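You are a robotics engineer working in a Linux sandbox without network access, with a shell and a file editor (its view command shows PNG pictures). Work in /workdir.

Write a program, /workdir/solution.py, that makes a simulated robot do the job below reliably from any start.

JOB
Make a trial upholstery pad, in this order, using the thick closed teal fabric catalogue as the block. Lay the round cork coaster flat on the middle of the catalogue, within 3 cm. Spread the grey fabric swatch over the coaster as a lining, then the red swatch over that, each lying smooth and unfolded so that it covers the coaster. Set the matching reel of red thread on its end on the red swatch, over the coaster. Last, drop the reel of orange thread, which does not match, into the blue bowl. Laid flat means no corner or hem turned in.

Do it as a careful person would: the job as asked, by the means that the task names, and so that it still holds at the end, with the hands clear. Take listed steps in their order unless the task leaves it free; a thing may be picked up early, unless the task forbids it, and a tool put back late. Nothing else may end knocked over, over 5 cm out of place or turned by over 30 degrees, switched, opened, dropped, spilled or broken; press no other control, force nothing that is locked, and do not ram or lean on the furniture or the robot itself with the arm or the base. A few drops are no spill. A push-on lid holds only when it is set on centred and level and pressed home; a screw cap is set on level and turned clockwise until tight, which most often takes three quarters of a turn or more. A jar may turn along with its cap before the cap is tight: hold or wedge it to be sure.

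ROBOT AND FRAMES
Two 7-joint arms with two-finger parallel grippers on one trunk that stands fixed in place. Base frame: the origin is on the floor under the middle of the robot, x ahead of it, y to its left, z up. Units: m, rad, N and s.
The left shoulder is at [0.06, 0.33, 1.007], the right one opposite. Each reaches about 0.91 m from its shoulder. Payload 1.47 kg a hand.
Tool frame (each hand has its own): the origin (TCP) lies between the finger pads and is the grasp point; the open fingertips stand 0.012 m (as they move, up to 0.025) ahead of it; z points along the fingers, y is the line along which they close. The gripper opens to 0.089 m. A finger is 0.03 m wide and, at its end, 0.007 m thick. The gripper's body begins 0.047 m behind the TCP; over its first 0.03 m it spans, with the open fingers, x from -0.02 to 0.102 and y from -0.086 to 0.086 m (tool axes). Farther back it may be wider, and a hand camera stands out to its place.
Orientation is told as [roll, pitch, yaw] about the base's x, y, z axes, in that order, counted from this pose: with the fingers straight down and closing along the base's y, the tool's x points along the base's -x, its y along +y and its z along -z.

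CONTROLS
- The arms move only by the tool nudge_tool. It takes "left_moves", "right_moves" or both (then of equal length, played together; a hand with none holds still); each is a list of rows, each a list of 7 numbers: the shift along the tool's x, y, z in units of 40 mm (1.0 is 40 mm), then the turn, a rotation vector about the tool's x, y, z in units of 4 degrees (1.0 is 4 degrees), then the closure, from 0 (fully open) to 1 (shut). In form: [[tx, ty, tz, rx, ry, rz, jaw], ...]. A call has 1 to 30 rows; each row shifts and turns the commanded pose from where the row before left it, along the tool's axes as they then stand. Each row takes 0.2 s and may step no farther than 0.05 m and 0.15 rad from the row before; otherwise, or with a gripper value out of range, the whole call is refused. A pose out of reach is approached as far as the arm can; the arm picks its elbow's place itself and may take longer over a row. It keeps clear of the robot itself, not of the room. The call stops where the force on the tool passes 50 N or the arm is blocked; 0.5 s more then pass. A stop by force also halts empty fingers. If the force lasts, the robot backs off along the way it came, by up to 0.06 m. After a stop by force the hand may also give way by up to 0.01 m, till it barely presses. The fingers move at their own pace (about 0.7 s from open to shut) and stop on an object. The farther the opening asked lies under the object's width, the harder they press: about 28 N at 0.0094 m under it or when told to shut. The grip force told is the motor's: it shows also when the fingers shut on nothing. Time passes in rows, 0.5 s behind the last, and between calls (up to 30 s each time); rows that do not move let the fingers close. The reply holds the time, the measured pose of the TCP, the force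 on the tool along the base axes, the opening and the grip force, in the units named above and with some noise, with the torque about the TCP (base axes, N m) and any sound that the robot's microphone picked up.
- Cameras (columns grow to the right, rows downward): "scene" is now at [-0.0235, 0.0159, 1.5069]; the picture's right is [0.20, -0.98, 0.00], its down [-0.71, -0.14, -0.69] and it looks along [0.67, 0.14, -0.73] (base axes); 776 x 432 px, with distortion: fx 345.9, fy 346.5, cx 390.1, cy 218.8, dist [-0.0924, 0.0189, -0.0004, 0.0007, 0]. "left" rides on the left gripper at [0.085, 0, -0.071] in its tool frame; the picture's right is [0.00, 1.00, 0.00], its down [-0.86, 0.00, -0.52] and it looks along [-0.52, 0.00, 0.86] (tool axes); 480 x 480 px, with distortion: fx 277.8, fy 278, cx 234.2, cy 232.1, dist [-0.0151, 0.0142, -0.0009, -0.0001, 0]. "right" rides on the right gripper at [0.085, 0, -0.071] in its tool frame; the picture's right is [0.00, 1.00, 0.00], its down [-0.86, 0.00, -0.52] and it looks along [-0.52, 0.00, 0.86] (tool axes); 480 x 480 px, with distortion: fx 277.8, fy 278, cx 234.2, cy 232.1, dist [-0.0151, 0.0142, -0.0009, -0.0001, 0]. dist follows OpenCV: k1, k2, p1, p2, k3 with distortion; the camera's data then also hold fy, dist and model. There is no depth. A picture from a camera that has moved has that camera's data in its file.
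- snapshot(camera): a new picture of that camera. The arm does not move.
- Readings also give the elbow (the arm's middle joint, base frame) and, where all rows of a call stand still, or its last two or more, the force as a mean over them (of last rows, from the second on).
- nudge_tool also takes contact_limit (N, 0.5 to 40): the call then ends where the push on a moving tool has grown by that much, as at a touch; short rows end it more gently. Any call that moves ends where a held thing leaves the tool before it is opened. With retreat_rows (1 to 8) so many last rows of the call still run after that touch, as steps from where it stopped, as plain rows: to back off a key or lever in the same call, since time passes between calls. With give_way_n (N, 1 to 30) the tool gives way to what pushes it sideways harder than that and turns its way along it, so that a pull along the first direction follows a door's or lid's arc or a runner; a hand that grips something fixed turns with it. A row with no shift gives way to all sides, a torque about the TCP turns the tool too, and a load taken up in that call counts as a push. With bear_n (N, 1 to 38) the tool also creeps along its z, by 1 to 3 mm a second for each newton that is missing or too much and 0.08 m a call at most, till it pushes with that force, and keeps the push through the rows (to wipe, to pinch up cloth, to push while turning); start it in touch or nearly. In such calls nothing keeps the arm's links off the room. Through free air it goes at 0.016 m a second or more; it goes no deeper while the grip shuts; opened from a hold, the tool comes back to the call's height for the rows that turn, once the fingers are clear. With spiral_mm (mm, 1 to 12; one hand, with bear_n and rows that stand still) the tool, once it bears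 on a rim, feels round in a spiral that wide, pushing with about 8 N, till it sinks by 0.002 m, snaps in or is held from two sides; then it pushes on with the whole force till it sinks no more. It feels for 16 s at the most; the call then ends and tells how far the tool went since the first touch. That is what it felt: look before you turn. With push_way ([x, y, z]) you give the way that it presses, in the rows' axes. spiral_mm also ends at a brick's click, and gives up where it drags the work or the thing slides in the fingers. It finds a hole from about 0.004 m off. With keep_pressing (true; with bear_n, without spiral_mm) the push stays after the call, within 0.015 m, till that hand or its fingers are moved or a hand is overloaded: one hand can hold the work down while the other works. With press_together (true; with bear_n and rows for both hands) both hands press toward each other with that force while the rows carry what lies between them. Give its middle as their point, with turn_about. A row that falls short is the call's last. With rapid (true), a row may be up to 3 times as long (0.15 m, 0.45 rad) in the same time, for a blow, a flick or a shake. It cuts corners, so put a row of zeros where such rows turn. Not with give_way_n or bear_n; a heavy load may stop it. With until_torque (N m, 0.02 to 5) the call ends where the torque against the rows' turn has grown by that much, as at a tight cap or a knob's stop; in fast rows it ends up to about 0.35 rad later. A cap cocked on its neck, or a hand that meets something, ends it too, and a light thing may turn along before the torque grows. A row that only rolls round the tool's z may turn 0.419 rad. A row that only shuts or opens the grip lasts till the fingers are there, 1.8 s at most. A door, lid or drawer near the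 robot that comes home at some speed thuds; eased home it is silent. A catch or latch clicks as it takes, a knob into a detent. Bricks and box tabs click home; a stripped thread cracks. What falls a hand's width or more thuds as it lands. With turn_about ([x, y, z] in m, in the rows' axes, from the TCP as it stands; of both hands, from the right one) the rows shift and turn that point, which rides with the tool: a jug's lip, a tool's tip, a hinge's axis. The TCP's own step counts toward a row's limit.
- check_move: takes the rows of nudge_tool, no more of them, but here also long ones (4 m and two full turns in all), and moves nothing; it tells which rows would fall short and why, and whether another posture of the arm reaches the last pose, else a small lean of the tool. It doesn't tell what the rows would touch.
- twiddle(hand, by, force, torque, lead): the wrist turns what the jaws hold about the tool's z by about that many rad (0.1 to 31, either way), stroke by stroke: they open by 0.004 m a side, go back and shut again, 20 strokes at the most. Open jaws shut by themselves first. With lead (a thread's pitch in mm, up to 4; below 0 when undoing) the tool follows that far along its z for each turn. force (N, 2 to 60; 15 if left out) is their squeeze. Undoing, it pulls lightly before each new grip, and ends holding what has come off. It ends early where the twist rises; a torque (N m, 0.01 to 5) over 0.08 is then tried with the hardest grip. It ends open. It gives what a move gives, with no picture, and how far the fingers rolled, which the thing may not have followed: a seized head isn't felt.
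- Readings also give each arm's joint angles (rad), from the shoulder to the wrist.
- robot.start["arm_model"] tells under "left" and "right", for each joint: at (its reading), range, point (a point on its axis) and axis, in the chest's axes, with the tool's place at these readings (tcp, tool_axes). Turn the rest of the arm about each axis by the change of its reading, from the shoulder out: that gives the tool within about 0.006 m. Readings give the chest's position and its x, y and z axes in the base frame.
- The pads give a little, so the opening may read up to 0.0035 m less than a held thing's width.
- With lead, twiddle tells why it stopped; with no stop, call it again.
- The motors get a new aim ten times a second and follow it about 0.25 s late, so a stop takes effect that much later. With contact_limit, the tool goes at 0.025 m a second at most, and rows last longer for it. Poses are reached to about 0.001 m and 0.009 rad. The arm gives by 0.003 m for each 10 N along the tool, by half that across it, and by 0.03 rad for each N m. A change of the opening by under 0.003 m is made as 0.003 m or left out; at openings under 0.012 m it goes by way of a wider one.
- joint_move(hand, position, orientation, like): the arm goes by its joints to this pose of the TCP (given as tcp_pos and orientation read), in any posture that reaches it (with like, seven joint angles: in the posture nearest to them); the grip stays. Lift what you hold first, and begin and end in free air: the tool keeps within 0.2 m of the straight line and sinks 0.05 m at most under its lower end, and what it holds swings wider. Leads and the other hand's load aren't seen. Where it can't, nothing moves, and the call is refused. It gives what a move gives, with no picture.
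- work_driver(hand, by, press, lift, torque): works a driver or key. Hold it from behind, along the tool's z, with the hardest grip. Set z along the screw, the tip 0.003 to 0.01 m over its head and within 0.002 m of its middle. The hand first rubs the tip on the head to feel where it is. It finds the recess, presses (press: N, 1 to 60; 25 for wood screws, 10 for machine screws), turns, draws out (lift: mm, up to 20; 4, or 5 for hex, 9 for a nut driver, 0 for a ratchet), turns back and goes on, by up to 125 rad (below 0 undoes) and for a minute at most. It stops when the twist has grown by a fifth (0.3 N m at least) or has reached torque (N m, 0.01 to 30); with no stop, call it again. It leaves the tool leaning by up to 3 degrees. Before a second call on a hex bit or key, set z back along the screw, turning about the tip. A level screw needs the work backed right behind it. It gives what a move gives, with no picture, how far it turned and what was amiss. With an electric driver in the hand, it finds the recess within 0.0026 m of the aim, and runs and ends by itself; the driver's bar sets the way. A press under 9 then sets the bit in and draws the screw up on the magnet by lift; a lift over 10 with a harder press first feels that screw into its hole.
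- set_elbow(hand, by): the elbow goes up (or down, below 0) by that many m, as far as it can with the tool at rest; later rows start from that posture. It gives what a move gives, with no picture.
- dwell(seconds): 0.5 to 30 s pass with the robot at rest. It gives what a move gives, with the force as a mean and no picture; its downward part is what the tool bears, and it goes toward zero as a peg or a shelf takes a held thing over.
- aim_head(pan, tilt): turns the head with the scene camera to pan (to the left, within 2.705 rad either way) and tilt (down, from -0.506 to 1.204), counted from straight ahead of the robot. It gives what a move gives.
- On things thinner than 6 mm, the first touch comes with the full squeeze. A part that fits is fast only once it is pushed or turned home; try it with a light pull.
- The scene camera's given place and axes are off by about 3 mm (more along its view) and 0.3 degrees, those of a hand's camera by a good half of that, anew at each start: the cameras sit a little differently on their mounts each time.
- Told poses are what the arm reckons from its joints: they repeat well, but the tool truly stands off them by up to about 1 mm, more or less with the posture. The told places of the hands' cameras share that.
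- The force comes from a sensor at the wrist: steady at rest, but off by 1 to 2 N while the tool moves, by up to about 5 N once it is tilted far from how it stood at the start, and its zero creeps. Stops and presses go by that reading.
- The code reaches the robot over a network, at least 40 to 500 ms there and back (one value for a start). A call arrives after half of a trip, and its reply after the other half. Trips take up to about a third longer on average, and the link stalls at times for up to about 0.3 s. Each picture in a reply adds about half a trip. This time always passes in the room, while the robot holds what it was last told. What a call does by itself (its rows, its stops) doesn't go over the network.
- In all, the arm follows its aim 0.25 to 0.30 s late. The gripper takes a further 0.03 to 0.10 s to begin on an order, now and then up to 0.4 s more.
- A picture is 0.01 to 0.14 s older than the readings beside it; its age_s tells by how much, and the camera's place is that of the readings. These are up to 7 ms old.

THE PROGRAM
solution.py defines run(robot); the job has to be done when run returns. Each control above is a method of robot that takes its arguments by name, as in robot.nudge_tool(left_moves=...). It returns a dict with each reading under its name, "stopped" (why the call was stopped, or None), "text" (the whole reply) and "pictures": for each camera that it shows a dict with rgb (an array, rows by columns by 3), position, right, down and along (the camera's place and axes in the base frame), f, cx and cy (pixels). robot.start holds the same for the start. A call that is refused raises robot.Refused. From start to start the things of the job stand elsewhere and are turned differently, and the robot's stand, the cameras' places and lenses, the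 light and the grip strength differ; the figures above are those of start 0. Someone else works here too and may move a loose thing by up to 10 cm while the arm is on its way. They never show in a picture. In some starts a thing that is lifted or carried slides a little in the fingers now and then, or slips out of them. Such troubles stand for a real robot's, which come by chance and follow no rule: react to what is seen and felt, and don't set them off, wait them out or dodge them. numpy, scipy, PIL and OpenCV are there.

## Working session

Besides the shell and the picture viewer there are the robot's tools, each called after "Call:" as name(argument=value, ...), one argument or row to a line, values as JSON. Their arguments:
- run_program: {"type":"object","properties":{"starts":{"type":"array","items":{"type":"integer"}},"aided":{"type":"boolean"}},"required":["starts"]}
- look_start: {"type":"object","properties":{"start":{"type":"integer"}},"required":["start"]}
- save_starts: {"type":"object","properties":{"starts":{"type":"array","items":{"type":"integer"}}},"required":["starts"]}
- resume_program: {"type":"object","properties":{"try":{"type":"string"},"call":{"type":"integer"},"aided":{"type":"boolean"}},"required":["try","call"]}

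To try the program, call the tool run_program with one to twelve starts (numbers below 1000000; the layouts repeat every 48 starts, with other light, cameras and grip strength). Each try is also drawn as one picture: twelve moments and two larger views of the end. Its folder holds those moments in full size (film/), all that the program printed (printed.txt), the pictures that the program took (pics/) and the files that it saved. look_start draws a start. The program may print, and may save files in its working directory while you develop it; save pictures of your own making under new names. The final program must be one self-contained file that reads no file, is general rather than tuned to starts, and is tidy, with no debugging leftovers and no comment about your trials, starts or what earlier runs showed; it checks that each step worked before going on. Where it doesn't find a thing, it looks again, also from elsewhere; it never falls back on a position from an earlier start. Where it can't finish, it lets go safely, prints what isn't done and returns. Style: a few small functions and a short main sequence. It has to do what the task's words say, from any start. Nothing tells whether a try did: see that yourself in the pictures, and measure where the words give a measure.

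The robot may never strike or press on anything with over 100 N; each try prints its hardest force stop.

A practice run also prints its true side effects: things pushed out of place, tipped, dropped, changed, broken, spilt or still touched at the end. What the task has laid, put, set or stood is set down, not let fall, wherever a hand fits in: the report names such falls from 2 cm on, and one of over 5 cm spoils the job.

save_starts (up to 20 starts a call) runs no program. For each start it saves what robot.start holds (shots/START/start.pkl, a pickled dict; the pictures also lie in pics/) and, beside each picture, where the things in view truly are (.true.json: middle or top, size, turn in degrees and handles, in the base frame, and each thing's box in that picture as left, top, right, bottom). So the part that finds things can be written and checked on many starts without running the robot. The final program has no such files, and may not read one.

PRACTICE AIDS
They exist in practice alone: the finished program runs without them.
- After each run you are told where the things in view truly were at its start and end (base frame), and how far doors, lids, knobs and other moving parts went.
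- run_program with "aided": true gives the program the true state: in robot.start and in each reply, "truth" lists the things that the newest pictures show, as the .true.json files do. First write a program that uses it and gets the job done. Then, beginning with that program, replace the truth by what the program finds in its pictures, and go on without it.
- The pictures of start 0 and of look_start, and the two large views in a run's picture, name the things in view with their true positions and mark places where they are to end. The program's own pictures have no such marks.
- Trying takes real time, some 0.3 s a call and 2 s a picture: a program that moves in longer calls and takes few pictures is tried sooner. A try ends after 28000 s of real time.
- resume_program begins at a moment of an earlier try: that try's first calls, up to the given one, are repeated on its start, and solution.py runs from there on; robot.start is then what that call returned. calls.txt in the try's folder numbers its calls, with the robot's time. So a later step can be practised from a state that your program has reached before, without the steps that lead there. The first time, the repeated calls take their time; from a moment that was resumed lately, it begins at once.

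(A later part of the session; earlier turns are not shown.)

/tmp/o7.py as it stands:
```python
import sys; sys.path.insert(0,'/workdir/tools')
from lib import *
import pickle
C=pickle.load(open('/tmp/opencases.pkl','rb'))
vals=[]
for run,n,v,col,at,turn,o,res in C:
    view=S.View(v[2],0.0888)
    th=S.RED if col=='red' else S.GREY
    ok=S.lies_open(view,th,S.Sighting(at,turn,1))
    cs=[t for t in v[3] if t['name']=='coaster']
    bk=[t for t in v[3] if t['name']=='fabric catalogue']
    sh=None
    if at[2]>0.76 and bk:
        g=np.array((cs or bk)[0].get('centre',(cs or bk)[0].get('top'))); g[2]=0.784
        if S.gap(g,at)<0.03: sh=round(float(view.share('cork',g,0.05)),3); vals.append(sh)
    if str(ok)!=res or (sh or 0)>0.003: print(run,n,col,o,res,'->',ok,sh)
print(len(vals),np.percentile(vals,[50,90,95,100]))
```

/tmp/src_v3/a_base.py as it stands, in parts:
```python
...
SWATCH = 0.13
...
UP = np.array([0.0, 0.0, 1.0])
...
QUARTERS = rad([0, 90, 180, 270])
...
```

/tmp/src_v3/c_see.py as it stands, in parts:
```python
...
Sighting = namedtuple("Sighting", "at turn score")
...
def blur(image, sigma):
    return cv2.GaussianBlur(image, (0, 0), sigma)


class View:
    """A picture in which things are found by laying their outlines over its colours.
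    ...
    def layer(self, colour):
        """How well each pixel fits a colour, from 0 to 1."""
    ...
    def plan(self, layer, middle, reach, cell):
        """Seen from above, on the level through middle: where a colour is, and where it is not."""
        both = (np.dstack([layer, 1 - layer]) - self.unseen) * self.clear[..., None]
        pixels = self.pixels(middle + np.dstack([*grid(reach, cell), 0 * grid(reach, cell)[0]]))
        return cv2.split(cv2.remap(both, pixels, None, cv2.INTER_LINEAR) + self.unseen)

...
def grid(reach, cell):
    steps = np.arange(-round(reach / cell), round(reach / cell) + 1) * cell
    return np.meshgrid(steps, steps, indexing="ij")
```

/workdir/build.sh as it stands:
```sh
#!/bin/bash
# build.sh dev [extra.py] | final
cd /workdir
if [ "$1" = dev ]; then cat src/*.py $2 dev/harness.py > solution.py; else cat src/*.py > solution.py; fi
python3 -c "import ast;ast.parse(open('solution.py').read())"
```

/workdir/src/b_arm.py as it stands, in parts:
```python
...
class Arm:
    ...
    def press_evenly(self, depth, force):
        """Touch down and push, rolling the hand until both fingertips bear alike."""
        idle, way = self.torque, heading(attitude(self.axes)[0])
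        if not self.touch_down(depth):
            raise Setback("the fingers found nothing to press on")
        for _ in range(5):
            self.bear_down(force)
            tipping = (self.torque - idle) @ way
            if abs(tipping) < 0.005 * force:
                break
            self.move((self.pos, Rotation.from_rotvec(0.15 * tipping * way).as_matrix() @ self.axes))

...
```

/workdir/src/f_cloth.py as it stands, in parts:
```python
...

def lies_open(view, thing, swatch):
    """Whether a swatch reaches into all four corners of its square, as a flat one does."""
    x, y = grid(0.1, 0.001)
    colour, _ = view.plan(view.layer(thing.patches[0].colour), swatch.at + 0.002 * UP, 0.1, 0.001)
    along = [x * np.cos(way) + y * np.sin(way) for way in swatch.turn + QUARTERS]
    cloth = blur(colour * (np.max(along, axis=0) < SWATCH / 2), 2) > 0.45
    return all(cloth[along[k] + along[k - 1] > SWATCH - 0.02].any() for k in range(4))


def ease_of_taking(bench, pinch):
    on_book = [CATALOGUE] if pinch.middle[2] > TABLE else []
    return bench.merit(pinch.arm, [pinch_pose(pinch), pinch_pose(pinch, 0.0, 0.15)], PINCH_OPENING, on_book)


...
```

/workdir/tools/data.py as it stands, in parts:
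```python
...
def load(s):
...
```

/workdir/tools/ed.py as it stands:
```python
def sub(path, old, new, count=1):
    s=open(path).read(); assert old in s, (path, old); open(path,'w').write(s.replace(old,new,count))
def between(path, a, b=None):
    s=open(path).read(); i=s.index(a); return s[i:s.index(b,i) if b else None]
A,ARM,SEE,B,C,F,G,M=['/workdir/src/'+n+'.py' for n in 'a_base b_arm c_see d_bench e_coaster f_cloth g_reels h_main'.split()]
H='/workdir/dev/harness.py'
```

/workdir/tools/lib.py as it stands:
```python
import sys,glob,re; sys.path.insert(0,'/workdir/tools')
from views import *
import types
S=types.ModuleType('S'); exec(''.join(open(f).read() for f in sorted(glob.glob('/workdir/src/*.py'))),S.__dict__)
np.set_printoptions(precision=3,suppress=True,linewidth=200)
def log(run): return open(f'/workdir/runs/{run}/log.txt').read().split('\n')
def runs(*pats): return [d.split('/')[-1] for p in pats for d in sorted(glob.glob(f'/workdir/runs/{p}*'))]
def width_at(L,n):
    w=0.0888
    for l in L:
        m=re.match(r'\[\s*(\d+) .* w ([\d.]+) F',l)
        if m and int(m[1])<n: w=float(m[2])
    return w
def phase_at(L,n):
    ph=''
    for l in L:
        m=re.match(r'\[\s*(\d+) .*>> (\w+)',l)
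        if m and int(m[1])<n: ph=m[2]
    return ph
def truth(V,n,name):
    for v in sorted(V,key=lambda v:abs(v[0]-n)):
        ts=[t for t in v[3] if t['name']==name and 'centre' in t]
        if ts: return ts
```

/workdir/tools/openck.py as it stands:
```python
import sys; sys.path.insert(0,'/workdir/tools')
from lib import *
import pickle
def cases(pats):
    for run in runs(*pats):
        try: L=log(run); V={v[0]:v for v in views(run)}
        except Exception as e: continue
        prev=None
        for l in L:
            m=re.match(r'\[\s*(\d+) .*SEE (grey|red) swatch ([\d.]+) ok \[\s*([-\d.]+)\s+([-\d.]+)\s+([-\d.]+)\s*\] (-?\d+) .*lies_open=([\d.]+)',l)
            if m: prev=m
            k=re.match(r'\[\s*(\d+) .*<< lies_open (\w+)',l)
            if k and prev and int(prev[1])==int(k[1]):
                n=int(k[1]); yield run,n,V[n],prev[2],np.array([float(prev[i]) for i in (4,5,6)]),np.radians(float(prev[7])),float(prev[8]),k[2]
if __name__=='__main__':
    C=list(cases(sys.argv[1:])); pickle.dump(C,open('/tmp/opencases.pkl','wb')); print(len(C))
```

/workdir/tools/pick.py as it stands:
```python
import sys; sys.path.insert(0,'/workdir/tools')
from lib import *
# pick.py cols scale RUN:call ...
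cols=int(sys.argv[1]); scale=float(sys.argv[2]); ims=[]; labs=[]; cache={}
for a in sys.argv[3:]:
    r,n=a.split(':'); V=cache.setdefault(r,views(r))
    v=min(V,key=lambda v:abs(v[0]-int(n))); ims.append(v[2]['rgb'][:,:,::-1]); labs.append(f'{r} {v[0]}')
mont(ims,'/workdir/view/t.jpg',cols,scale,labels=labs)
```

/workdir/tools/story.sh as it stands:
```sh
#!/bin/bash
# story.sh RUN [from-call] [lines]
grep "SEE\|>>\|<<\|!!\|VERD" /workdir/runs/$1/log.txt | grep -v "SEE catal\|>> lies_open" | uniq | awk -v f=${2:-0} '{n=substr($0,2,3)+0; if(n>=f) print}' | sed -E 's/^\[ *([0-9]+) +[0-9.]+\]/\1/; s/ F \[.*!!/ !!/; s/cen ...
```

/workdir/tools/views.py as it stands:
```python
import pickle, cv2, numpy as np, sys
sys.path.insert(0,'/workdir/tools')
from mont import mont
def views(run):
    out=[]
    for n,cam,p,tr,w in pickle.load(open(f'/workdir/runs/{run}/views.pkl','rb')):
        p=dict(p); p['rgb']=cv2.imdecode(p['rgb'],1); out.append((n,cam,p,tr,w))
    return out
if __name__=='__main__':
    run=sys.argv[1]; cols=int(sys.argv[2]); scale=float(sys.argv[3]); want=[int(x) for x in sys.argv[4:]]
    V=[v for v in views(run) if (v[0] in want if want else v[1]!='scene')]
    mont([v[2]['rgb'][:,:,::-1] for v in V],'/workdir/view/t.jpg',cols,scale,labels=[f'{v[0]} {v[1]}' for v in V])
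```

```bash
cd /workdir && python3 tools/openck.py 020 023 025 026 027 028 029 033 034 035 && cat > /tmp/o8.py <<'P'
import sys; sys.path.insert(0,'/workdir/tools')
from lib import *
import pickle, cv2
C=pickle.load(open('/tmp/opencases.pkl','rb'))
rows=[]
for run,n,v,col,at,turn,o,res in C:
    view=S.View(v[2],0.0888)
    th=S.RED if col=='red' else S.GREY
    sw=S.Sighting(at,turn,1)
    ok=S.lies_open(view,th,sw)
    x, y = S.grid(0.1, 0.001)
    colour, _ = view.plan(view.layer(th.patches[0].colour), at + 0.002 * S.UP, 0.1, 0.001)
    along = [x * np.cos(way) + y * np.sin(way) for way in turn + S.QUARTERS]
    inside=(np.max(along, axis=0) < S.SWATCH / 2)
    cloth = S.blur(colour * inside, 2) > 0.45
    pts=np.argwhere(cloth).astype(np.float32)
    hull=cv2.contourArea(cv2.convexHull(pts))/130**2
    corner=min((along[k]+along[k-1])[cloth].max() for k in range(4))
    ext=min(along[k][cloth].max()+along[k+2][cloth].max() for k in range(2))
    rows.append((hull,run,n,col,o,ok,round(cloth.sum()/130**2,3),round(corner*1000),round(ext*1000),at[2]>0.76))
rows.sort()
for r in rows[:60]: print(f'{r[0]:.3f}',*r[1:])
print(len(rows))
print('folded but high hull:')
for r in rows[60:]:
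    if r[4]<0.97 or not r[5]: print(f'{r[0]:.3f}',*r[1:])
P
python3 /tmp/o8.py
```

```text
223
0.595 025_start12 88 grey 0.65 False 0.598 55 101 False
0.661 035_start38 146 grey 0.69 False 0.652 75 96 False
0.665 035_start38 405 grey 0.68 False 0.643 73 101 False
0.705 035_start38 97 grey 0.74 False 0.69 79 100 False
0.705 035_start38 248 grey 0.72 False 0.687 81 103 False
0.707 035_start38 304 grey 0.72 False 0.686 82 103 False
0.707 035_start38 351 grey 0.71 False 0.684 79 108 False
0.708 035_start38 193 grey 0.74 False 0.697 82 102 False
0.719 028_start29 298 red 0.89 False 0.605 92 109 True
0.738 029_start38 106 grey 0.75 False 0.73 85 103 True
0.739 035_start38 12 grey 0.75 False 0.731 86 102 True
0.766 028_start30 199 red 0.93 False 0.65 96 106 True
0.783 035_start38 46 grey 0.77 False 0.751 81 118 False
0.787 028_start30 185 red 0.94 False 0.677 97 107 True
0.814 025_start22 111 red 0.96 False 0.711 103 113 True
0.828 026_start22 9 red 0.96 False 0.724 104 114 True
0.829 028_start34 463 red 0.89 False 0.713 98 125 True
0.838 028_start29 238 grey 0.95 False 0.821 96 117 True
0.842 028_start34 483 red 0.89 False 0.731 106 124 False
0.851 035_start38 274 grey 0.73 False 0.729 86 128 True
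0.853 025_start11 93 grey 0.94 False 0.781 99 128 True
0.857 028_start34 440 red 0.91 False 0.756 103 127 False
0.859 035_start38 70 grey 0.74 False 0.754 89 127 True
0.864 034_start38 35 grey 0.84 True 0.853 115 118 False
0.867 035_start38 221 grey 0.73 False 0.739 86 130 True
0.877 028_start34 420 red 0.96 False 0.763 108 124 True
0.884 028_start34 265 red 0.97 False 0.769 109 125 True
0.887 028_start34 308 red 0.97 False 0.773 108 126 True
0.889 028_start34 353 red 0.98 True 0.774 112 125 True
0.893 034_start38 10 grey 0.84 False 0.853 99 128 True
0.893 035_start38 375 grey 0.68 False 0.672 92 130 True
0.894 033_start38 10 grey 0.84 False 0.853 99 129 True
0.894 029_start38 75 grey 0.84 False 0.849 97 129 True
0.896 028_start34 285 red 0.98 True 0.786 113 124 False
0.896 028_start34 242 red 0.98 True 0.783 113 124 False
0.904 028_start34 328 red 0.99 True 0.791 112 125 False
0.905 028_start34 222 red 0.98 True 0.788 113 126 True
0.905 035_start38 172 grey 0.72 False 0.728 98 130 True
0.906 028_start34 397 red 0.98 True 0.793 114 125 False
0.908 028_start34 199 red 0.98 True 0.796 115 126 False
0.909 025_start16 126 red 0.95 True 0.763 113 123 False
0.910 028_start30 225 red 0.91 False 0.798 101 128 False
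0.911 029_start38 198 grey 0.73 False 0.694 103 129 True
0.912 029_start38 340 grey 0.71 False 0.694 92 130 True
0.914 029_start38 292 grey 0.73 False 0.696 102 129 True
0.915 035_start38 125 grey 0.72 False 0.699 99 129 True
0.918 020_start7 103 red 1.0 True 0.789 117 126 True
0.918 035_start38 330 grey 0.69 False 0.669 91 129 True
0.918 029_start38 409 grey 0.72 False 0.685 104 129 True
0.919 023_start1 104 red 1.0 True 0.805 116 125 True
0.920 029_start38 386 grey 0.72 False 0.695 102 130 True
0.921 029_start38 315 grey 0.73 False 0.696 99 130 True
0.923 028_start29 344 red 0.95 True 0.799 115 127 True
0.923 028_start29 211 grey 0.95 True 0.84 111 130 True
0.926 029_start38 129 grey 0.75 False 0.734 99 129 True
0.928 025_start11 132 red 1.0 True 0.828 120 126 False
0.929 028_start34 165 red 1.0 True 0.809 120 126 True
0.931 029_start38 363 grey 0.72 False 0.685 101 130 True
0.932 029_start38 269 grey 0.72 False 0.692 100 130 True
0.934 025_start12 126 red 1.0 True 0.824 121 127 False
223
folded but high hull:
0.935 028_start34 179 red 0.95 True 0.822 116 126 False
0.935 029_start38 246 grey 0.74 False 0.718 104 130 True
0.937 029_start38 223 grey 0.73 False 0.698 99 130 True
0.939 029_start38 175 grey 0.73 False 0.702 101 130 True
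0.942 029_start38 152 grey 0.74 False 0.706 100 130 True
0.947 028_start30 135 grey 0.95 True 0.881 112 129 True
0.956 028_start29 192 grey 0.95 False 0.475 107 130 True
0.974 028_start32 190 grey 0.81 True 0.86 120 129 True
```

```bash
cd /workdir && python3 tools/pick.py 4 0.9 028_start32:190 028_start30:135 028_start29:211 028_start29:344 034_start38:35 028_start34:179 025_start16:126 028_start34:353; tools/story.sh 028_start32 180 14
```

```text
181 >> drape 
184 !!!! injected slip ('grey swatch', 'drape') 13
184 << RAISED drape Setback('the held thing left the tool')
184 << RAISED drape_over_coaster Setback('the held thing left the tool')
190 SEE grey swatch 0.56 ok [0.531 0.073 0.778] 11 err [-12. -17.] [0.543, 0.09, 0.785] o0.81 t0.793
190 << lies_open False
190 SEE grey swatch 0.67 ok [0.547 0.075 0.778] 14 err [  4. -15.] [0.543, 0.09, 0.785] o0.81 t0.793
190 SEE grey swatch 0.72 ok [0.546 0.075 0.778] 102 err [  3. -15.] [0.543, 0.09, 0.785] o0.81 t0.793
190 SEE grey swatch 0.72 ok [0.53  0.077 0.778] 191 err [-13. -13.] [0.543, 0.09, 0.785] o0.81 t0.793
190 SEE grey swatch 0.70 ok [0.539 0.096 0.778] 287 err [-4.  6.] [0.543, 0.09, 0.785] o0.81 t0.793
190 >> reach_for_hem 
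192 >> pinch_up 
194 >> drape_over_coaster 
196 >> drape 
```

View /workdir/view/t.jpg

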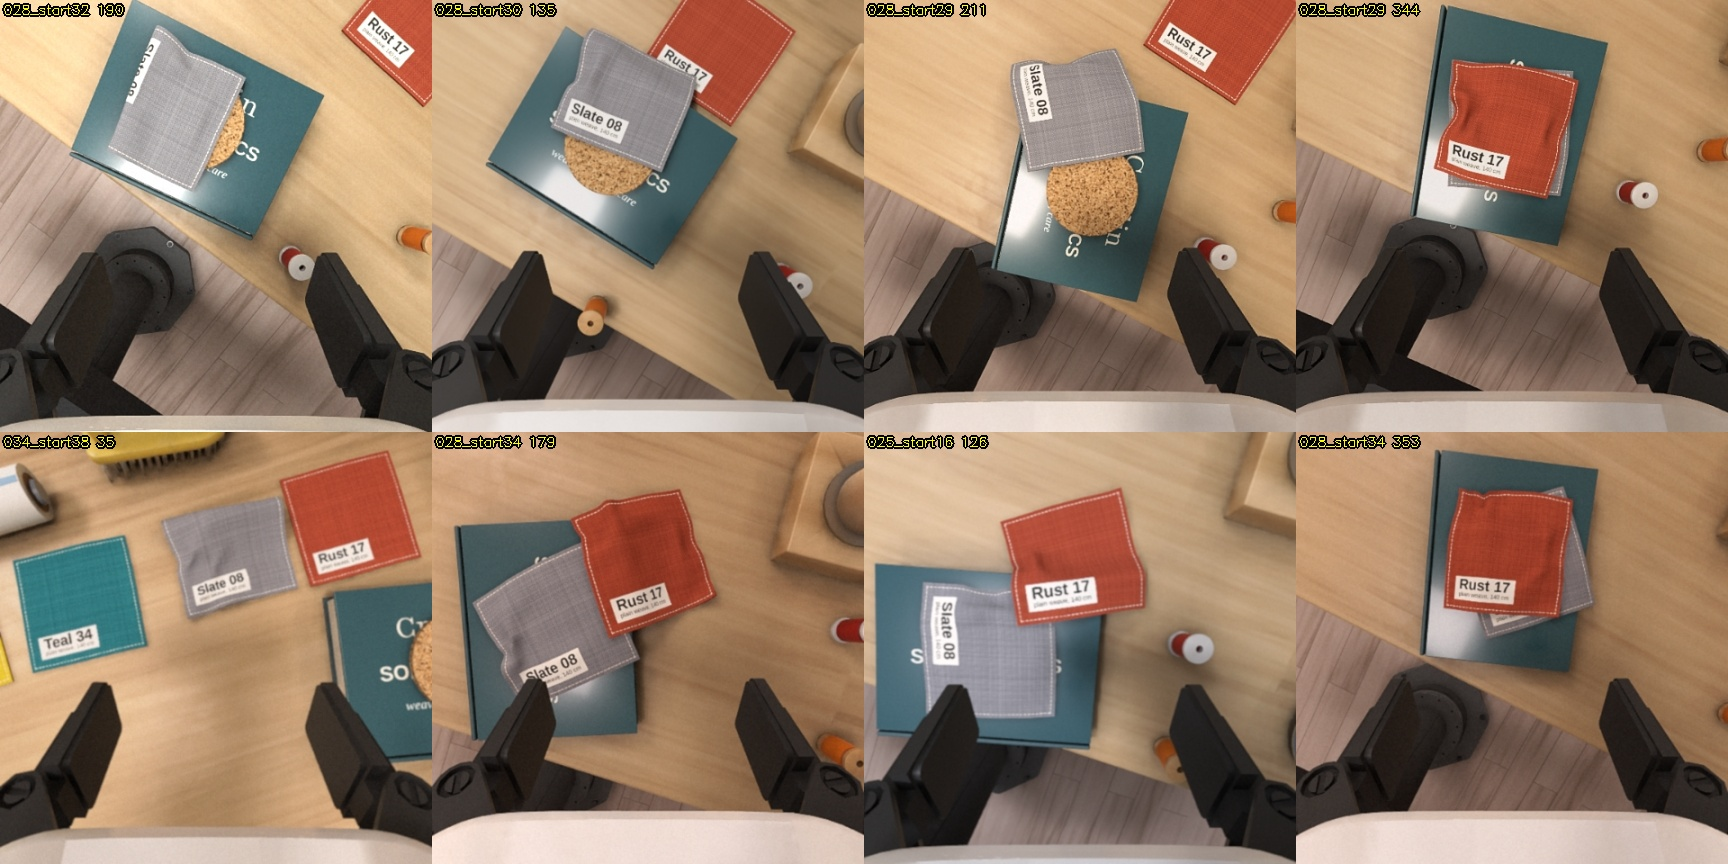

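```bash
cd /workdir && python3 - <<'P'
import sys; sys.path.insert(0,'tools')
from ed import *
old=between(F,'def lies_open','def ease_of_taking')
sub(F,old,'''def lies_open(view, thing, swatch):
    """Whether a swatch has its full width and reaches into all four corners of its square."""
    x, y = grid(0.1, 0.001)
    colour, _ = view.plan(view.layer(thing.patches[0].colour), swatch.at + 0.002 * UP, 0.1, 0.001)
    along = np.array([x * np.cos(way) + y * np.sin(way) for way in swatch.turn + QUARTERS])
    cloth = along[:, blur(colour * (along.max(axis=0) < SWATCH / 2), 2) > 0.45]
    return all((cloth[k] + cloth[k - 1] > SWATCH - 0.02).any() and np.ptp(cloth[k]) > SWATCH - 0.009 for k in range(4))


''')
sub(ARM,'abs(tipping) < 0.005 * force','abs(tipping) < 0.006 * force')
sub(ARM,'0.15 * tipping * way','0.1 * tipping * way')
P
python3 /tmp/o7.py | head -20; ./build.sh dev
```

```text
025_start16 126 red 0.95 False -> True None
028_start29 192 grey 0.95 False -> False 0.845
028_start29 211 grey 0.95 False -> True None
028_start30 135 grey 0.95 False -> True None
028_start32 190 grey 0.81 False -> True 0.155
028_start34 199 red 0.98 False -> True None
028_start34 222 red 0.98 False -> True 0.0
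028_start34 242 red 0.98 False -> True None
028_start34 285 red 0.98 False -> True None
028_start34 324 grey 1.0 True -> True 0.004
028_start34 328 red 0.99 False -> True None
028_start34 353 red 0.98 False -> True 0.0
028_start34 369 grey 1.0 True -> True 0.012
028_start34 397 red 0.98 False -> True None
029_start38 75 grey 0.84 False -> False 0.088
029_start38 129 grey 0.75 False -> False 0.194
029_start38 152 grey 0.74 False -> False 0.274
029_start38 175 grey 0.73 False -> False 0.274
029_start38 198 grey 0.73 False -> False 0.295
029_start38 223 grey 0.73 False -> False 0.288
```

Call:
run_program(
  starts=[38,25,9,8,40,1,24,41,34,22],
  aided=true,
)

```text
start 38: the program ran to its end; ended at 307 s after 151 calls; force stops 0; side effects: none; picture: runs/036_start38/film.png
truly, at the start (base frame, m): coaster middle [0.549, 0.273, 0.753], turned -179.0 degrees; fabric catalogue middle [0.611, -0.1, 0.764], turned -102.0 degrees; fabric swatch middle [0.796, 0.089, 0.751], its own corners [[0.729, 0.153, 0.751], [0.733, 0.024, 0.751], [0.862, 0.026, 0.751], [0.858, 0.155, 0.751]], 100% lying open; coaster top [0.549, 0.273, 0.756], turned -179.0 degrees; fabric swatch middle [0.796, -0.071, 0.751], its own corners [[0.734, -0.003, 0.752], [0.728, -0.132, 0.751], [0.857, -0.139, 0.751], [0.863, -0.01, 0.751]], 100% lying open; thread spool middle [0.455, -0.384, 0.771], turned -57.0 degrees; thread spool middle [0.504, -0.294, 0.771], turned 36.0 degrees; slop bowl middle [0.566, -0.558, 0.793], turned 100.0 degrees; fabric catalogue cover middle [0.614, -0.101, 0.776], turned to -0.0 degrees (shut 0.0, open 178.0); spare sofa leg middle [0.8, -0.26, 0.879], turned -86.0 degrees
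truly, at the end (base frame, m): fabric catalogue middle [0.611, -0.1, 0.764], turned -102.0 degrees; fabric swatch middle [0.609, -0.105, 0.783], its own corners [[0.566, -0.025, 0.779], [0.53, -0.149, 0.779], [0.653, -0.184, 0.779], [0.685, -0.059, 0.779]], 100% lying open; coaster top [0.611, -0.104, 0.784], turned -154.0 degrees; fabric swatch middle [0.61, -0.102, 0.786], its own corners [[0.56, -0.025, 0.781], [0.537, -0.152, 0.781], [0.657, -0.178, 0.781], [0.685, -0.052, 0.78]], 100% lying open; thread spool middle [0.611, -0.099, 0.808], turned 3.0 degrees; thread spool middle [0.569, -0.556, 0.777], turned 6.0 degrees; slop bowl middle [0.566, -0.558, 0.793], turned 100.0 degrees
truly, parts that move: fabric catalogue cover turns from 0 (shut) to 178 (open) degrees: -0 at the start, -0 to -0 on the way, -0 at the end; sewing drawer slides from 0 (shut) to 320 (open) mm: 0 at the start, 0 to 0 on the way, 0 at the end; sticky lint roll turns from 0 (shut) to 360 (open) degrees: -0 at the start, -0 to -0 on the way, -0 at the end; dial turns from 0 (shut) to 355 (open) degrees: 0 at the start, 0 to 0 on the way, 0 at the end; linen drawer slides from 0 (shut) to 320 (open) mm: 0 at the start, 0 to 0 on the way, 0 at the end; iron heat dial turns from 0 (shut) to 270 (open) degrees: 0 at the start, 0 to 0 on the way, 0 at the end

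start 25: the program ran to its end; ended at 292 s after 160 calls; force stops 0; side effects: none; picture: runs/036_start25/film.png
truly, at the start (base frame, m): coaster middle [0.504, 0.419, 0.753], turned -159.0 degrees; fabric catalogue middle [0.504, 0.053, 0.764], turned -176.0 degrees; fabric swatch middle [0.746, 0.139, 0.751], its own corners [[0.679, 0.203, 0.751], [0.683, 0.074, 0.751], [0.812, 0.076, 0.751], [0.808, 0.205, 0.751]], 100% lying open; coaster top [0.504, 0.419, 0.756], turned -159.0 degrees; fabric swatch middle [0.746, -0.021, 0.751], its own corners [[0.684, 0.047, 0.752], [0.678, -0.082, 0.751], [0.807, -0.089, 0.751], [0.813, 0.04, 0.751]], 100% lying open; thread spool middle [0.409, -0.237, 0.771], turned 72.0 degrees; thread spool middle [0.579, -0.118, 0.771], turned -35.0 degrees; slop bowl middle [0.452, -0.388, 0.793], turned -14.0 degrees; fabric catalogue cover middle [0.504, 0.05, 0.776], turned to -0.0 degrees (shut 0.0, open 178.0)
truly, at the end (base frame, m): fabric catalogue middle [0.504, 0.053, 0.764], turned -176.0 degrees; fabric swatch middle [0.512, 0.059, 0.783], its own corners [[0.45, 0.125, 0.779], [0.448, -0.004, 0.779], [0.577, -0.006, 0.779], [0.573, 0.124, 0.779]], 100% lying open; coaster top [0.509, 0.053, 0.784], turned -135.0 degrees; fabric swatch middle [0.506, 0.057, 0.785], its own corners [[0.446, 0.125, 0.781], [0.44, -0.005, 0.78], [0.569, -0.009, 0.781], [0.568, 0.12, 0.781]], 100% lying open; thread spool middle [0.507, 0.056, 0.808], turned 140.0 degrees; thread spool middle [0.454, -0.388, 0.777], turned -101.0 degrees; slop bowl middle [0.452, -0.388, 0.793], turned -14.0 degrees
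truly, parts that move: fabric catalogue cover turns from 0 (shut) to 178 (open) degrees: -0 at the start, -0 to -0 on the way, -0 at the end; sewing drawer slides from 0 (shut) to 320 (open) mm: 0 at the start, 0 to 0 on the way, 0 at the end; sticky lint roll turns from 0 (shut) to 360 (open) degrees: -0 at the start, -0 to -0 on the way, -0 at the end; dial turns from 0 (shut) to 355 (open) degrees: 0 at the start, 0 to 0 on the way, 0 at the end; linen drawer slides from 0 (shut) to 320 (open) mm: 0 at the start, 0 to 0 on the way, 0 at the end

start 9: the program ran to its end; ended at 276 s after 150 calls; force stops 0; side effects: none; picture: runs/036_start9/film.png
truly, at the start (base frame, m): coaster middle [0.472, 0.295, 0.753], turned 172.0 degrees; fabric catalogue middle [0.483, 0.025, 0.764], turned 79.0 degrees; fabric swatch middle [0.746, 0.089, 0.751], its own corners [[0.679, 0.153, 0.751], [0.683, 0.024, 0.751], [0.812, 0.026, 0.751], [0.808, 0.155, 0.751]], 100% lying open; coaster top [0.472, 0.295, 0.756], turned 172.0 degrees; fabric swatch middle [0.746, -0.071, 0.751], its own corners [[0.684, -0.002, 0.752], [0.678, -0.132, 0.751], [0.807, -0.139, 0.751], [0.813, -0.009, 0.751]], 100% lying open; thread spool middle [0.638, -0.241, 0.771], turned -55.0 degrees; thread spool middle [0.542, -0.157, 0.771], turned 52.0 degrees; slop bowl middle [0.463, -0.338, 0.793], turned -171.0 degrees; fabric catalogue cover middle [0.48, 0.025, 0.776], turned to -0.0 degrees (shut 0.0, open 178.0)
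truly, at the end (base frame, m): fabric catalogue middle [0.483, 0.025, 0.764], turned 79.0 degrees; fabric swatch middle [0.491, 0.024, 0.783], its own corners [[0.445, 0.104, 0.779], [0.413, -0.021, 0.779], [0.537, -0.054, 0.779], [0.567, 0.072, 0.779]], 100% lying open; coaster top [0.49, 0.019, 0.784], turned -173.0 degrees; fabric swatch middle [0.493, 0.015, 0.785], its own corners [[0.451, 0.095, 0.781], [0.413, -0.028, 0.781], [0.536, -0.065, 0.779], [0.569, 0.06, 0.78]], 100% lying open; thread spool middle [0.489, 0.019, 0.808], turned -10.0 degrees; thread spool middle [0.462, -0.339, 0.777], turned 57.0 degrees; slop bowl middle [0.463, -0.338, 0.793], turned -171.0 degrees
truly, parts that move: fabric catalogue cover turns from 0 (shut) to 178 (open) degrees: -0 at the start, -0 to -0 on the way, -0 at the end; sewing drawer slides from 0 (shut) to 320 (open) mm: 0 at the start, 0 to 0 on the way, 0 at the end; sticky lint roll turns from 0 (shut) to 360 (open) degrees: -0 at the start, -0 to -0 on the way, -0 at the end; dial turns from 0 (shut) to 355 (open) degrees: 0 at the start, 0 to 0 on the way, 0 at the end

start 8: the program ran to its end; ended at 332 s after 164 calls; force stops 0; side effects: none; picture: runs/036_start8/film.png
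truly, at the start (base frame, m): coaster middle [0.705, 0.432, 0.753], turned -30.0 degrees; fabric catalogue middle [0.637, 0.142, 0.764], turned -95.0 degrees; fabric swatch middle [0.846, 0.089, 0.751], its own corners [[0.779, 0.153, 0.751], [0.783, 0.024, 0.751], [0.912, 0.026, 0.751], [0.908, 0.155, 0.751]], 100% lying open; coaster top [0.705, 0.432, 0.756], turned -30.0 degrees; fabric swatch middle [0.846, -0.071, 0.751], its own corners [[0.784, -0.003, 0.752], [0.778, -0.132, 0.751], [0.907, -0.139, 0.751], [0.913, -0.01, 0.751]], 100% lying open; thread spool middle [0.535, -0.229, 0.771], turned -139.0 degrees; thread spool middle [0.582, -0.13, 0.771], turned 29.0 degrees; slop bowl middle [0.665, -0.297, 0.793], turned -169.0 degrees; fabric catalogue cover middle [0.64, 0.142, 0.776], turned to -0.0 degrees (shut 0.0, open 178.0)
truly, at the end (base frame, m): fabric catalogue middle [0.637, 0.142, 0.764], turned -95.0 degrees; fabric swatch middle [0.645, 0.136, 0.783], its own corners [[0.571, 0.187, 0.779], [0.596, 0.061, 0.779], [0.722, 0.088, 0.779], [0.687, 0.212, 0.779]], 99% lying open; coaster top [0.645, 0.134, 0.784], turned 0.0 degrees; fabric swatch middle [0.65, 0.138, 0.786], its own corners [[0.592, 0.067, 0.781], [0.72, 0.083, 0.78], [0.71, 0.204, 0.779], [0.582, 0.195, 0.78]], 100% lying open; thread spool middle [0.645, 0.136, 0.808], turned -115.0 degrees; thread spool middle [0.667, -0.296, 0.777], turned 12.0 degrees; slop bowl middle [0.665, -0.297, 0.793], turned -169.0 degrees
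truly, parts that move: fabric catalogue cover turns from 0 (shut) to 178 (open) degrees: -0 at the start, -0 to -0 on the way, -0 at the end; sewing drawer slides from 0 (shut) to 320 (open) mm: 0 at the start, 0 to 0 on the way, 0 at the end; sticky lint roll turns from 0 (shut) to 360 (open) degrees: -0 at the start, -0 to -0 on the way, -0 at the end; dial turns from 0 (shut) to 355 (open) degrees: 0 at the start, 0 to 0 on the way, 0 at the end

start 40: the program ran to its end; ended at 420 s after 210 calls; force stops 0; side effects: none; picture: runs/036_start40/film.png
truly, at the start (base frame, m): coaster middle [0.584, 0.34, 0.753], turned 86.0 degrees; fabric catalogue middle [0.565, 0.04, 0.764], turned 94.0 degrees; fabric swatch middle [0.846, 0.139, 0.751], its own corners [[0.779, 0.203, 0.751], [0.783, 0.074, 0.751], [0.912, 0.076, 0.751], [0.908, 0.205, 0.751]], 100% lying open; coaster top [0.584, 0.34, 0.756], turned 86.0 degrees; fabric swatch middle [0.846, -0.021, 0.751], its own corners [[0.784, 0.047, 0.752], [0.778, -0.082, 0.751], [0.907, -0.089, 0.751], [0.913, 0.04, 0.751]], 100% lying open; thread spool middle [0.556, -0.334, 0.771], turned 6.0 degrees; thread spool middle [0.507, -0.202, 0.771], turned -49.0 degrees; slop bowl middle [0.6, -0.526, 0.793], turned -93.0 degrees; fabric catalogue cover middle [0.561, 0.04, 0.776], turned to -0.0 degrees (shut 0.0, open 178.0)
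truly, at the end (base frame, m): fabric catalogue middle [0.565, 0.04, 0.764], turned 94.0 degrees; fabric swatch middle [0.572, 0.036, 0.783], its own corners [[0.498, 0.091, 0.779], [0.518, -0.037, 0.779], [0.646, -0.017, 0.779], [0.622, 0.11, 0.779]], 100% lying open; coaster top [0.569, 0.039, 0.784], turned 107.0 degrees; fabric swatch middle [0.572, 0.038, 0.786], its own corners [[0.502, 0.095, 0.781], [0.519, -0.032, 0.781], [0.641, -0.019, 0.781], [0.625, 0.109, 0.78]], 100% lying open; thread spool middle [0.568, 0.042, 0.808], turned 43.0 degrees; thread spool middle [0.599, -0.525, 0.777], turned -81.0 degrees; slop bowl middle [0.6, -0.526, 0.793], turned -93.0 degrees
truly, parts that move: fabric catalogue cover turns from 0 (shut) to 178 (open) degrees: -0 at the start, -0 to -0 on the way, -0 at the end; sewing drawer slides from 0 (shut) to 320 (open) mm: 0 at the start, 0 to 0 on the way, 0 at the end; sticky lint roll turns from 0 (shut) to 360 (open) degrees: -0 at the start, -0 to -0 on the way, -0 at the end; dial turns from 0 (shut) to 355 (open) degrees: 0 at the start, 0 to 0 on the way, 0 at the end; linen drawer slides from 0 (shut) to 320 (open) mm: 0 at the start, 0 to 0 on the way, 0 at the end; iron heat dial turns from 0 (shut) to 270 (open) degrees: 0 at the start, 0 to 0 on the way, 0 at the end

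start 1: the program ran to its end; ended at 316 s after 150 calls; force stops 0; side effects: none; picture: runs/036_start1/film.png
truly, at the start (base frame, m): coaster middle [0.464, 0.333, 0.753], turned 51.0 degrees; fabric catalogue middle [0.509, 0.04, 0.764], turned 4.0 degrees; fabric swatch middle [0.746, 0.089, 0.751], its own corners [[0.679, 0.153, 0.751], [0.683, 0.024, 0.751], [0.812, 0.026, 0.751], [0.808, 0.155, 0.751]], 100% lying open; coaster top [0.464, 0.333, 0.756], turned 51.0 degrees; fabric swatch middle [0.746, -0.071, 0.751], its own corners [[0.684, -0.003, 0.752], [0.678, -0.132, 0.751], [0.807, -0.139, 0.751], [0.813, -0.01, 0.751]], 100% lying open; thread spool middle [0.623, -0.195, 0.771], turned -170.0 degrees; thread spool middle [0.48, -0.146, 0.771], turned 84.0 degrees; slop bowl middle [0.451, -0.433, 0.793], turned -170.0 degrees; fabric catalogue cover middle [0.509, 0.044, 0.776], turned to -0.0 degrees (shut 0.0, open 178.0); spare sofa leg middle [0.75, -0.26, 0.879], turned -86.0 degrees; spare corner block middle [0.75, -0.26, 0.769], turned -86.0 degrees
truly, at the end (base frame, m): fabric catalogue middle [0.509, 0.04, 0.764], turned 4.0 degrees; fabric swatch middle [0.509, 0.034, 0.783], its own corners [[0.441, 0.094, 0.779], [0.451, -0.035, 0.779], [0.579, -0.023, 0.779], [0.562, 0.105, 0.779]], 100% lying open; coaster top [0.512, 0.038, 0.784], turned 68.0 degrees; fabric swatch middle [0.517, 0.035, 0.785], its own corners [[0.445, 0.091, 0.781], [0.464, -0.037, 0.781], [0.588, -0.021, 0.779], [0.571, 0.107, 0.779]], 100% lying open; thread spool middle [0.51, 0.038, 0.808], turned -146.0 degrees; thread spool middle [0.449, -0.434, 0.777], turned 67.0 degrees; slop bowl middle [0.451, -0.433, 0.793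], turned -170.0 degrees
truly, parts that move: fabric catalogue cover turns from 0 (shut) to 178 (open) degrees: -0 at the start, -0 to -0 on the way, -0 at the end; sewing drawer slides from 0 (shut) to 320 (open) mm: 0 at the start, 0 to 0 on the way, 0 at the end; sticky lint roll turns from 0 (shut) to 360 (open) degrees: -0 at the start, -0 to -0 on the way, -0 at the end; dial turns from 0 (shut) to 355 (open) degrees: 0 at the start, 0 to 0 on the way, 0 at the end; linen drawer slides from 0 (shut) to 320 (open) mm: 0 at the start, 0 to 0 on the way, 0 at the end

start 24: the program ran to its end; ended at 319 s after 173 calls; force stops 0; side effects: none; picture: runs/036_start24/film.png
truly, at the start (base frame, m): coaster middle [0.498, 0.349, 0.753], turned -76.0 degrees; fabric catalogue middle [0.486, -0.081, 0.764], turned -93.0 degrees; fabric swatch middle [0.746, 0.039, 0.751], its own corners [[0.679, 0.103, 0.751], [0.683, -0.026, 0.751], [0.812, -0.024, 0.751], [0.808, 0.105, 0.751]], 100% lying open; coaster top [0.498, 0.349, 0.756], turned -76.0 degrees; fabric swatch middle [0.746, -0.121, 0.751], its own corners [[0.684, -0.053, 0.752], [0.678, -0.182, 0.751], [0.807, -0.189, 0.751], [0.813, -0.06, 0.751]], 100% lying open; thread spool middle [0.561, -0.369, 0.771], turned -107.0 degrees; thread spool middle [0.416, -0.383, 0.771], turned 13.0 degrees; slop bowl middle [0.463, -0.558, 0.793], turned 136.0 degrees; fabric catalogue cover middle [0.49, -0.081, 0.776], turned to -0.0 degrees (shut 0.0, open 178.0); spare sofa leg middle [0.75, -0.31, 0.879], turned -86.0 degrees
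truly, at the end (base frame, m): coaster middle [0.489, -0.079, 0.781], turned -46.0 degrees; fabric catalogue middle [0.486, -0.081, 0.764], turned -93.0 degrees; fabric swatch middle [0.483, -0.082, 0.783], its own corners [[0.41, -0.025, 0.779], [0.428, -0.154, 0.779], [0.553, -0.14, 0.779], [0.538, -0.012, 0.779]], 100% lying open; coaster top [0.489, -0.079, 0.784], turned -46.0 degrees; fabric swatch middle [0.494, -0.081, 0.785], its own corners [[0.415, -0.034, 0.782], [0.452, -0.158, 0.78], [0.569, -0.13, 0.779], [0.539, -0.004, 0.78]], 100% lying open; thread spool middle [0.488, -0.077, 0.808], turned -71.0 degrees; thread spool middle [0.463, -0.556, 0.777], turned 28.0 degrees; slop bowl middle [0.463, -0.558, 0.793], turned 136.0 degrees
truly, parts that move: fabric catalogue cover turns from 0 (shut) to 178 (open) degrees: -0 at the start, -0 to -0 on the way, -0 at the end; sewing drawer slides from 0 (shut) to 320 (open) mm: 0 at the start, 0 to 0 on the way, 0 at the end; sticky lint roll turns from 0 (shut) to 360 (open) degrees: -0 at the start, -0 to -0 on the way, -0 at the end; dial turns from 0 (shut) to 355 (open) degrees: 0 at the start, 0 to 0 on the way, 0 at the end; linen drawer slides from 0 (shut) to 320 (open) mm: 0 at the start, 0 to 0 on the way, 0 at the end

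start 41: the program ran to its end; ended at 259 s after 118 calls; force stops 0; side effects: coaster on the floor; coaster was dropped, not set down; coaster was let fall 74 cm into its place; picture: runs/036_start41/film.png
truly, at the start (base frame, m): coaster middle [0.566, 0.283, 0.753], turned 98.0 degrees; fabric catalogue middle [0.544, -0.049, 0.764], turned 95.0 degrees; fabric swatch middle [0.746, 0.039, 0.751], its own corners [[0.679, 0.103, 0.751], [0.683, -0.026, 0.751], [0.812, -0.024, 0.751], [0.808, 0.105, 0.751]], 100% lying open; coaster top [0.566, 0.283, 0.756], turned 98.0 degrees; fabric swatch middle [0.746, -0.121, 0.751], its own corners [[0.684, -0.053, 0.752], [0.678, -0.182, 0.751], [0.807, -0.189, 0.751], [0.813, -0.06, 0.751]], 100% lying open; thread spool middle [0.423, -0.465, 0.771], turned 27.0 degrees; thread spool middle [0.542, -0.268, 0.771], turned -109.0 degrees; slop bowl middle [0.557, -0.474, 0.793], turned 86.0 degrees; fabric catalogue cover middle [0.541, -0.049, 0.776], turned to -0.0 degrees (shut 0.0, open 178.0); spare sofa leg middle [0.75, -0.31, 0.879], turned -86.0 degrees
truly, at the end (base frame, m): coaster middle [0.521, 0.623, 0.003], turned 73.0 degrees; fabric catalogue middle [0.544, -0.049, 0.764], turned 95.0 degrees; fabric swatch middle [0.746, 0.039, 0.751], its own corners [[0.679, 0.103, 0.751], [0.683, -0.026, 0.751], [0.812, -0.024, 0.751], [0.808, 0.105, 0.751]], 100% lying open; coaster top [0.521, 0.623, 0.006], turned 73.0 degrees; fabric swatch middle [0.746, -0.121, 0.751], its own corners [[0.684, -0.053, 0.752], [0.678, -0.182, 0.751], [0.807, -0.189, 0.751], [0.813, -0.06, 0.751]], 100% lying open; thread spool middle [0.423, -0.465, 0.771], turned 27.0 degrees; thread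 spool middle [0.542, -0.268, 0.771], turned -109.0 degrees; slop bowl middle [0.557, -0.474, 0.793], turned 86.0 degrees
truly, parts that move: fabric catalogue cover turns from 0 (shut) to 178 (open) degrees: -0 at the start, -0 to -0 on the way, -0 at the end; sewing drawer slides from 0 (shut) to 320 (open) mm: 0 at the start, 0 to 0 on the way, 0 at the end; sticky lint roll turns from 0 (shut) to 360 (open) degrees: -0 at the start, -0 to -0 on the way, -0 at the end
Stopped: the coaster cannot be made out. Not done: lay the coaster on the catalogue; spread the grey swatch; spread the red swatch; stand the red reel on the pad; drop the orange reel into the bowl.

start 34: the program ran to its end; ended at 264 s after 147 calls; force stops 0; side effects: none; picture: runs/036_start34/film.png
truly, at the start (base frame, m): coaster middle [0.517, 0.38, 0.753], turned 85.0 degrees; fabric catalogue middle [0.587, -0.053, 0.764], turned -159.0 degrees; fabric swatch middle [0.796, 0.039, 0.751], its own corners [[0.729, 0.103, 0.751], [0.733, -0.026, 0.751], [0.862, -0.024, 0.751], [0.858, 0.105, 0.751]], 100% lying open; coaster top [0.517, 0.38, 0.756], turned 85.0 degrees; fabric swatch middle [0.796, -0.121, 0.751], its own corners [[0.734, -0.053, 0.752], [0.728, -0.182, 0.751], [0.857, -0.189, 0.751], [0.863, -0.06, 0.751]], 100% lying open; thread spool middle [0.689, -0.359, 0.771], turned -135.0 degrees; thread spool middle [0.561, -0.388, 0.771], turned 176.0 degrees; slop bowl middle [0.58, -0.581, 0.793], turned 174.0 degrees; fabric catalogue cover middle [0.589, -0.056, 0.776], turned to -0.0 degrees (shut 0.0, open 178.0)
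truly, at the end (base frame, m): fabric catalogue middle [0.587, -0.053, 0.764], turned -159.0 degrees; fabric swatch middle [0.592, -0.059, 0.783], its own corners [[0.631, 0.023, 0.779], [0.51, -0.021, 0.779], [0.555, -0.142, 0.779], [0.675, -0.094, 0.779]], 100% lying open; coaster top [0.591, -0.054, 0.784], turned 106.0 degrees; fabric swatch middle [0.588, -0.054, 0.785], its own corners [[0.497, -0.042, 0.779], [0.579, -0.142, 0.78], [0.674, -0.07, 0.779], [0.6, 0.035, 0.779]], 100% lying open; thread spool middle [0.588, -0.052, 0.808], turned -106.0 degrees; thread spool middle [0.577, -0.581, 0.777], turned 159.0 degrees; slop bowl middle [0.58, -0.581, 0.793], turned 174.0 degrees
truly, parts that move: fabric catalogue cover turns from 0 (shut) to 178 (open) degrees: -0 at the start, -0 to -0 on the way, -0 at the end; sewing drawer slides from 0 (shut) to 320 (open) mm: 0 at the start, 0 to 0 on the way, 0 at the end; sticky lint roll turns from 0 (shut) to 360 (open) degrees: -0 at the start, -0 to -0 on the way, -0 at the end; dial turns from 0 (shut) to 355 (open) degrees: 0 at the start, 0 to 0 on the way, 0 at the end; linen drawer slides from 0 (shut) to 320 (open) mm: 0 at the start, 0 to 0 on the way, 0 at the end; iron heat dial turns from 0 (shut) to 270 (open) degrees: 0 at the start, 0 to 0 on the way, 0 at the end

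start 22: the program ran to its end; ended at 626 s after 321 calls; force stops 0; side effects: none; picture: runs/036_start22/film.png
truly, at the start (base frame, m): coaster middle [0.474, 0.394, 0.753], turned 37.0 degrees; fabric catalogue middle [0.501, 0.151, 0.764], turned 89.0 degrees; fabric swatch middle [0.746, 0.139, 0.751], its own corners [[0.679, 0.203, 0.751], [0.683, 0.074, 0.751], [0.812, 0.076, 0.751], [0.808, 0.205, 0.751]], 100% lying open; coaster top [0.474, 0.394, 0.756], turned 37.0 degrees; fabric swatch middle [0.746, -0.021, 0.751], its own corners [[0.684, 0.047, 0.752], [0.678, -0.082, 0.751], [0.807, -0.089, 0.751], [0.813, 0.04, 0.751]], 100% lying open; thread spool middle [0.643, -0.175, 0.771], turned -97.0 degrees; thread spool middle [0.447, -0.105, 0.771], turned 73.0 degrees; slop bowl middle [0.508, -0.493, 0.793], turned -26.0 degrees; fabric catalogue cover middle [0.497, 0.151, 0.776], turned to -0.0 degrees (shut 0.0, open 178.0)
truly, at the end (base frame, m): fabric catalogue middle [0.501, 0.151, 0.764], turned 89.0 degrees; fabric swatch middle [0.496, 0.162, 0.783], its own corners [[0.42, 0.212, 0.779], [0.446, 0.086, 0.779], [0.572, 0.112, 0.779], [0.543, 0.238, 0.779]], 100% lying open; coaster top [0.505, 0.146, 0.784], turned 64.0 degrees; fabric swatch middle [0.503, 0.154, 0.786], its own corners [[0.435, 0.212, 0.781], [0.45, 0.084, 0.78], [0.572, 0.097, 0.779], [0.556, 0.224, 0.779]], 98% lying open; thread spool middle [0.514, -0.032, 0.771], turned -146.0 degrees; thread spool middle [0.447, -0.105, 0.771], turned 73.0 degrees; slop bowl middle [0.508, -0.493, 0.793], turned -26.0 degrees
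truly, parts that move: fabric catalogue cover turns from 0 (shut) to 178 (open) degrees: -0 at the start, -0 to -0 on the way, -0 at the end; sticky lint roll turns from 0 (shut) to 360 (open) degrees: -0 at the start, -0 to -0 on the way, -0 at the end; sewing drawer slides from 0 (shut) to 320 (open) mm: 0 at the start, 0 to 0 on the way, 0 at the end; dial turns from 0 (shut) to 355 (open) degrees: 0 at the start, 0 to 0 on the way, 0 at the end
Stopped: the red reel does not come to its place. Not done: stand the red reel on the pad; drop the orange reel into the bowl.
```

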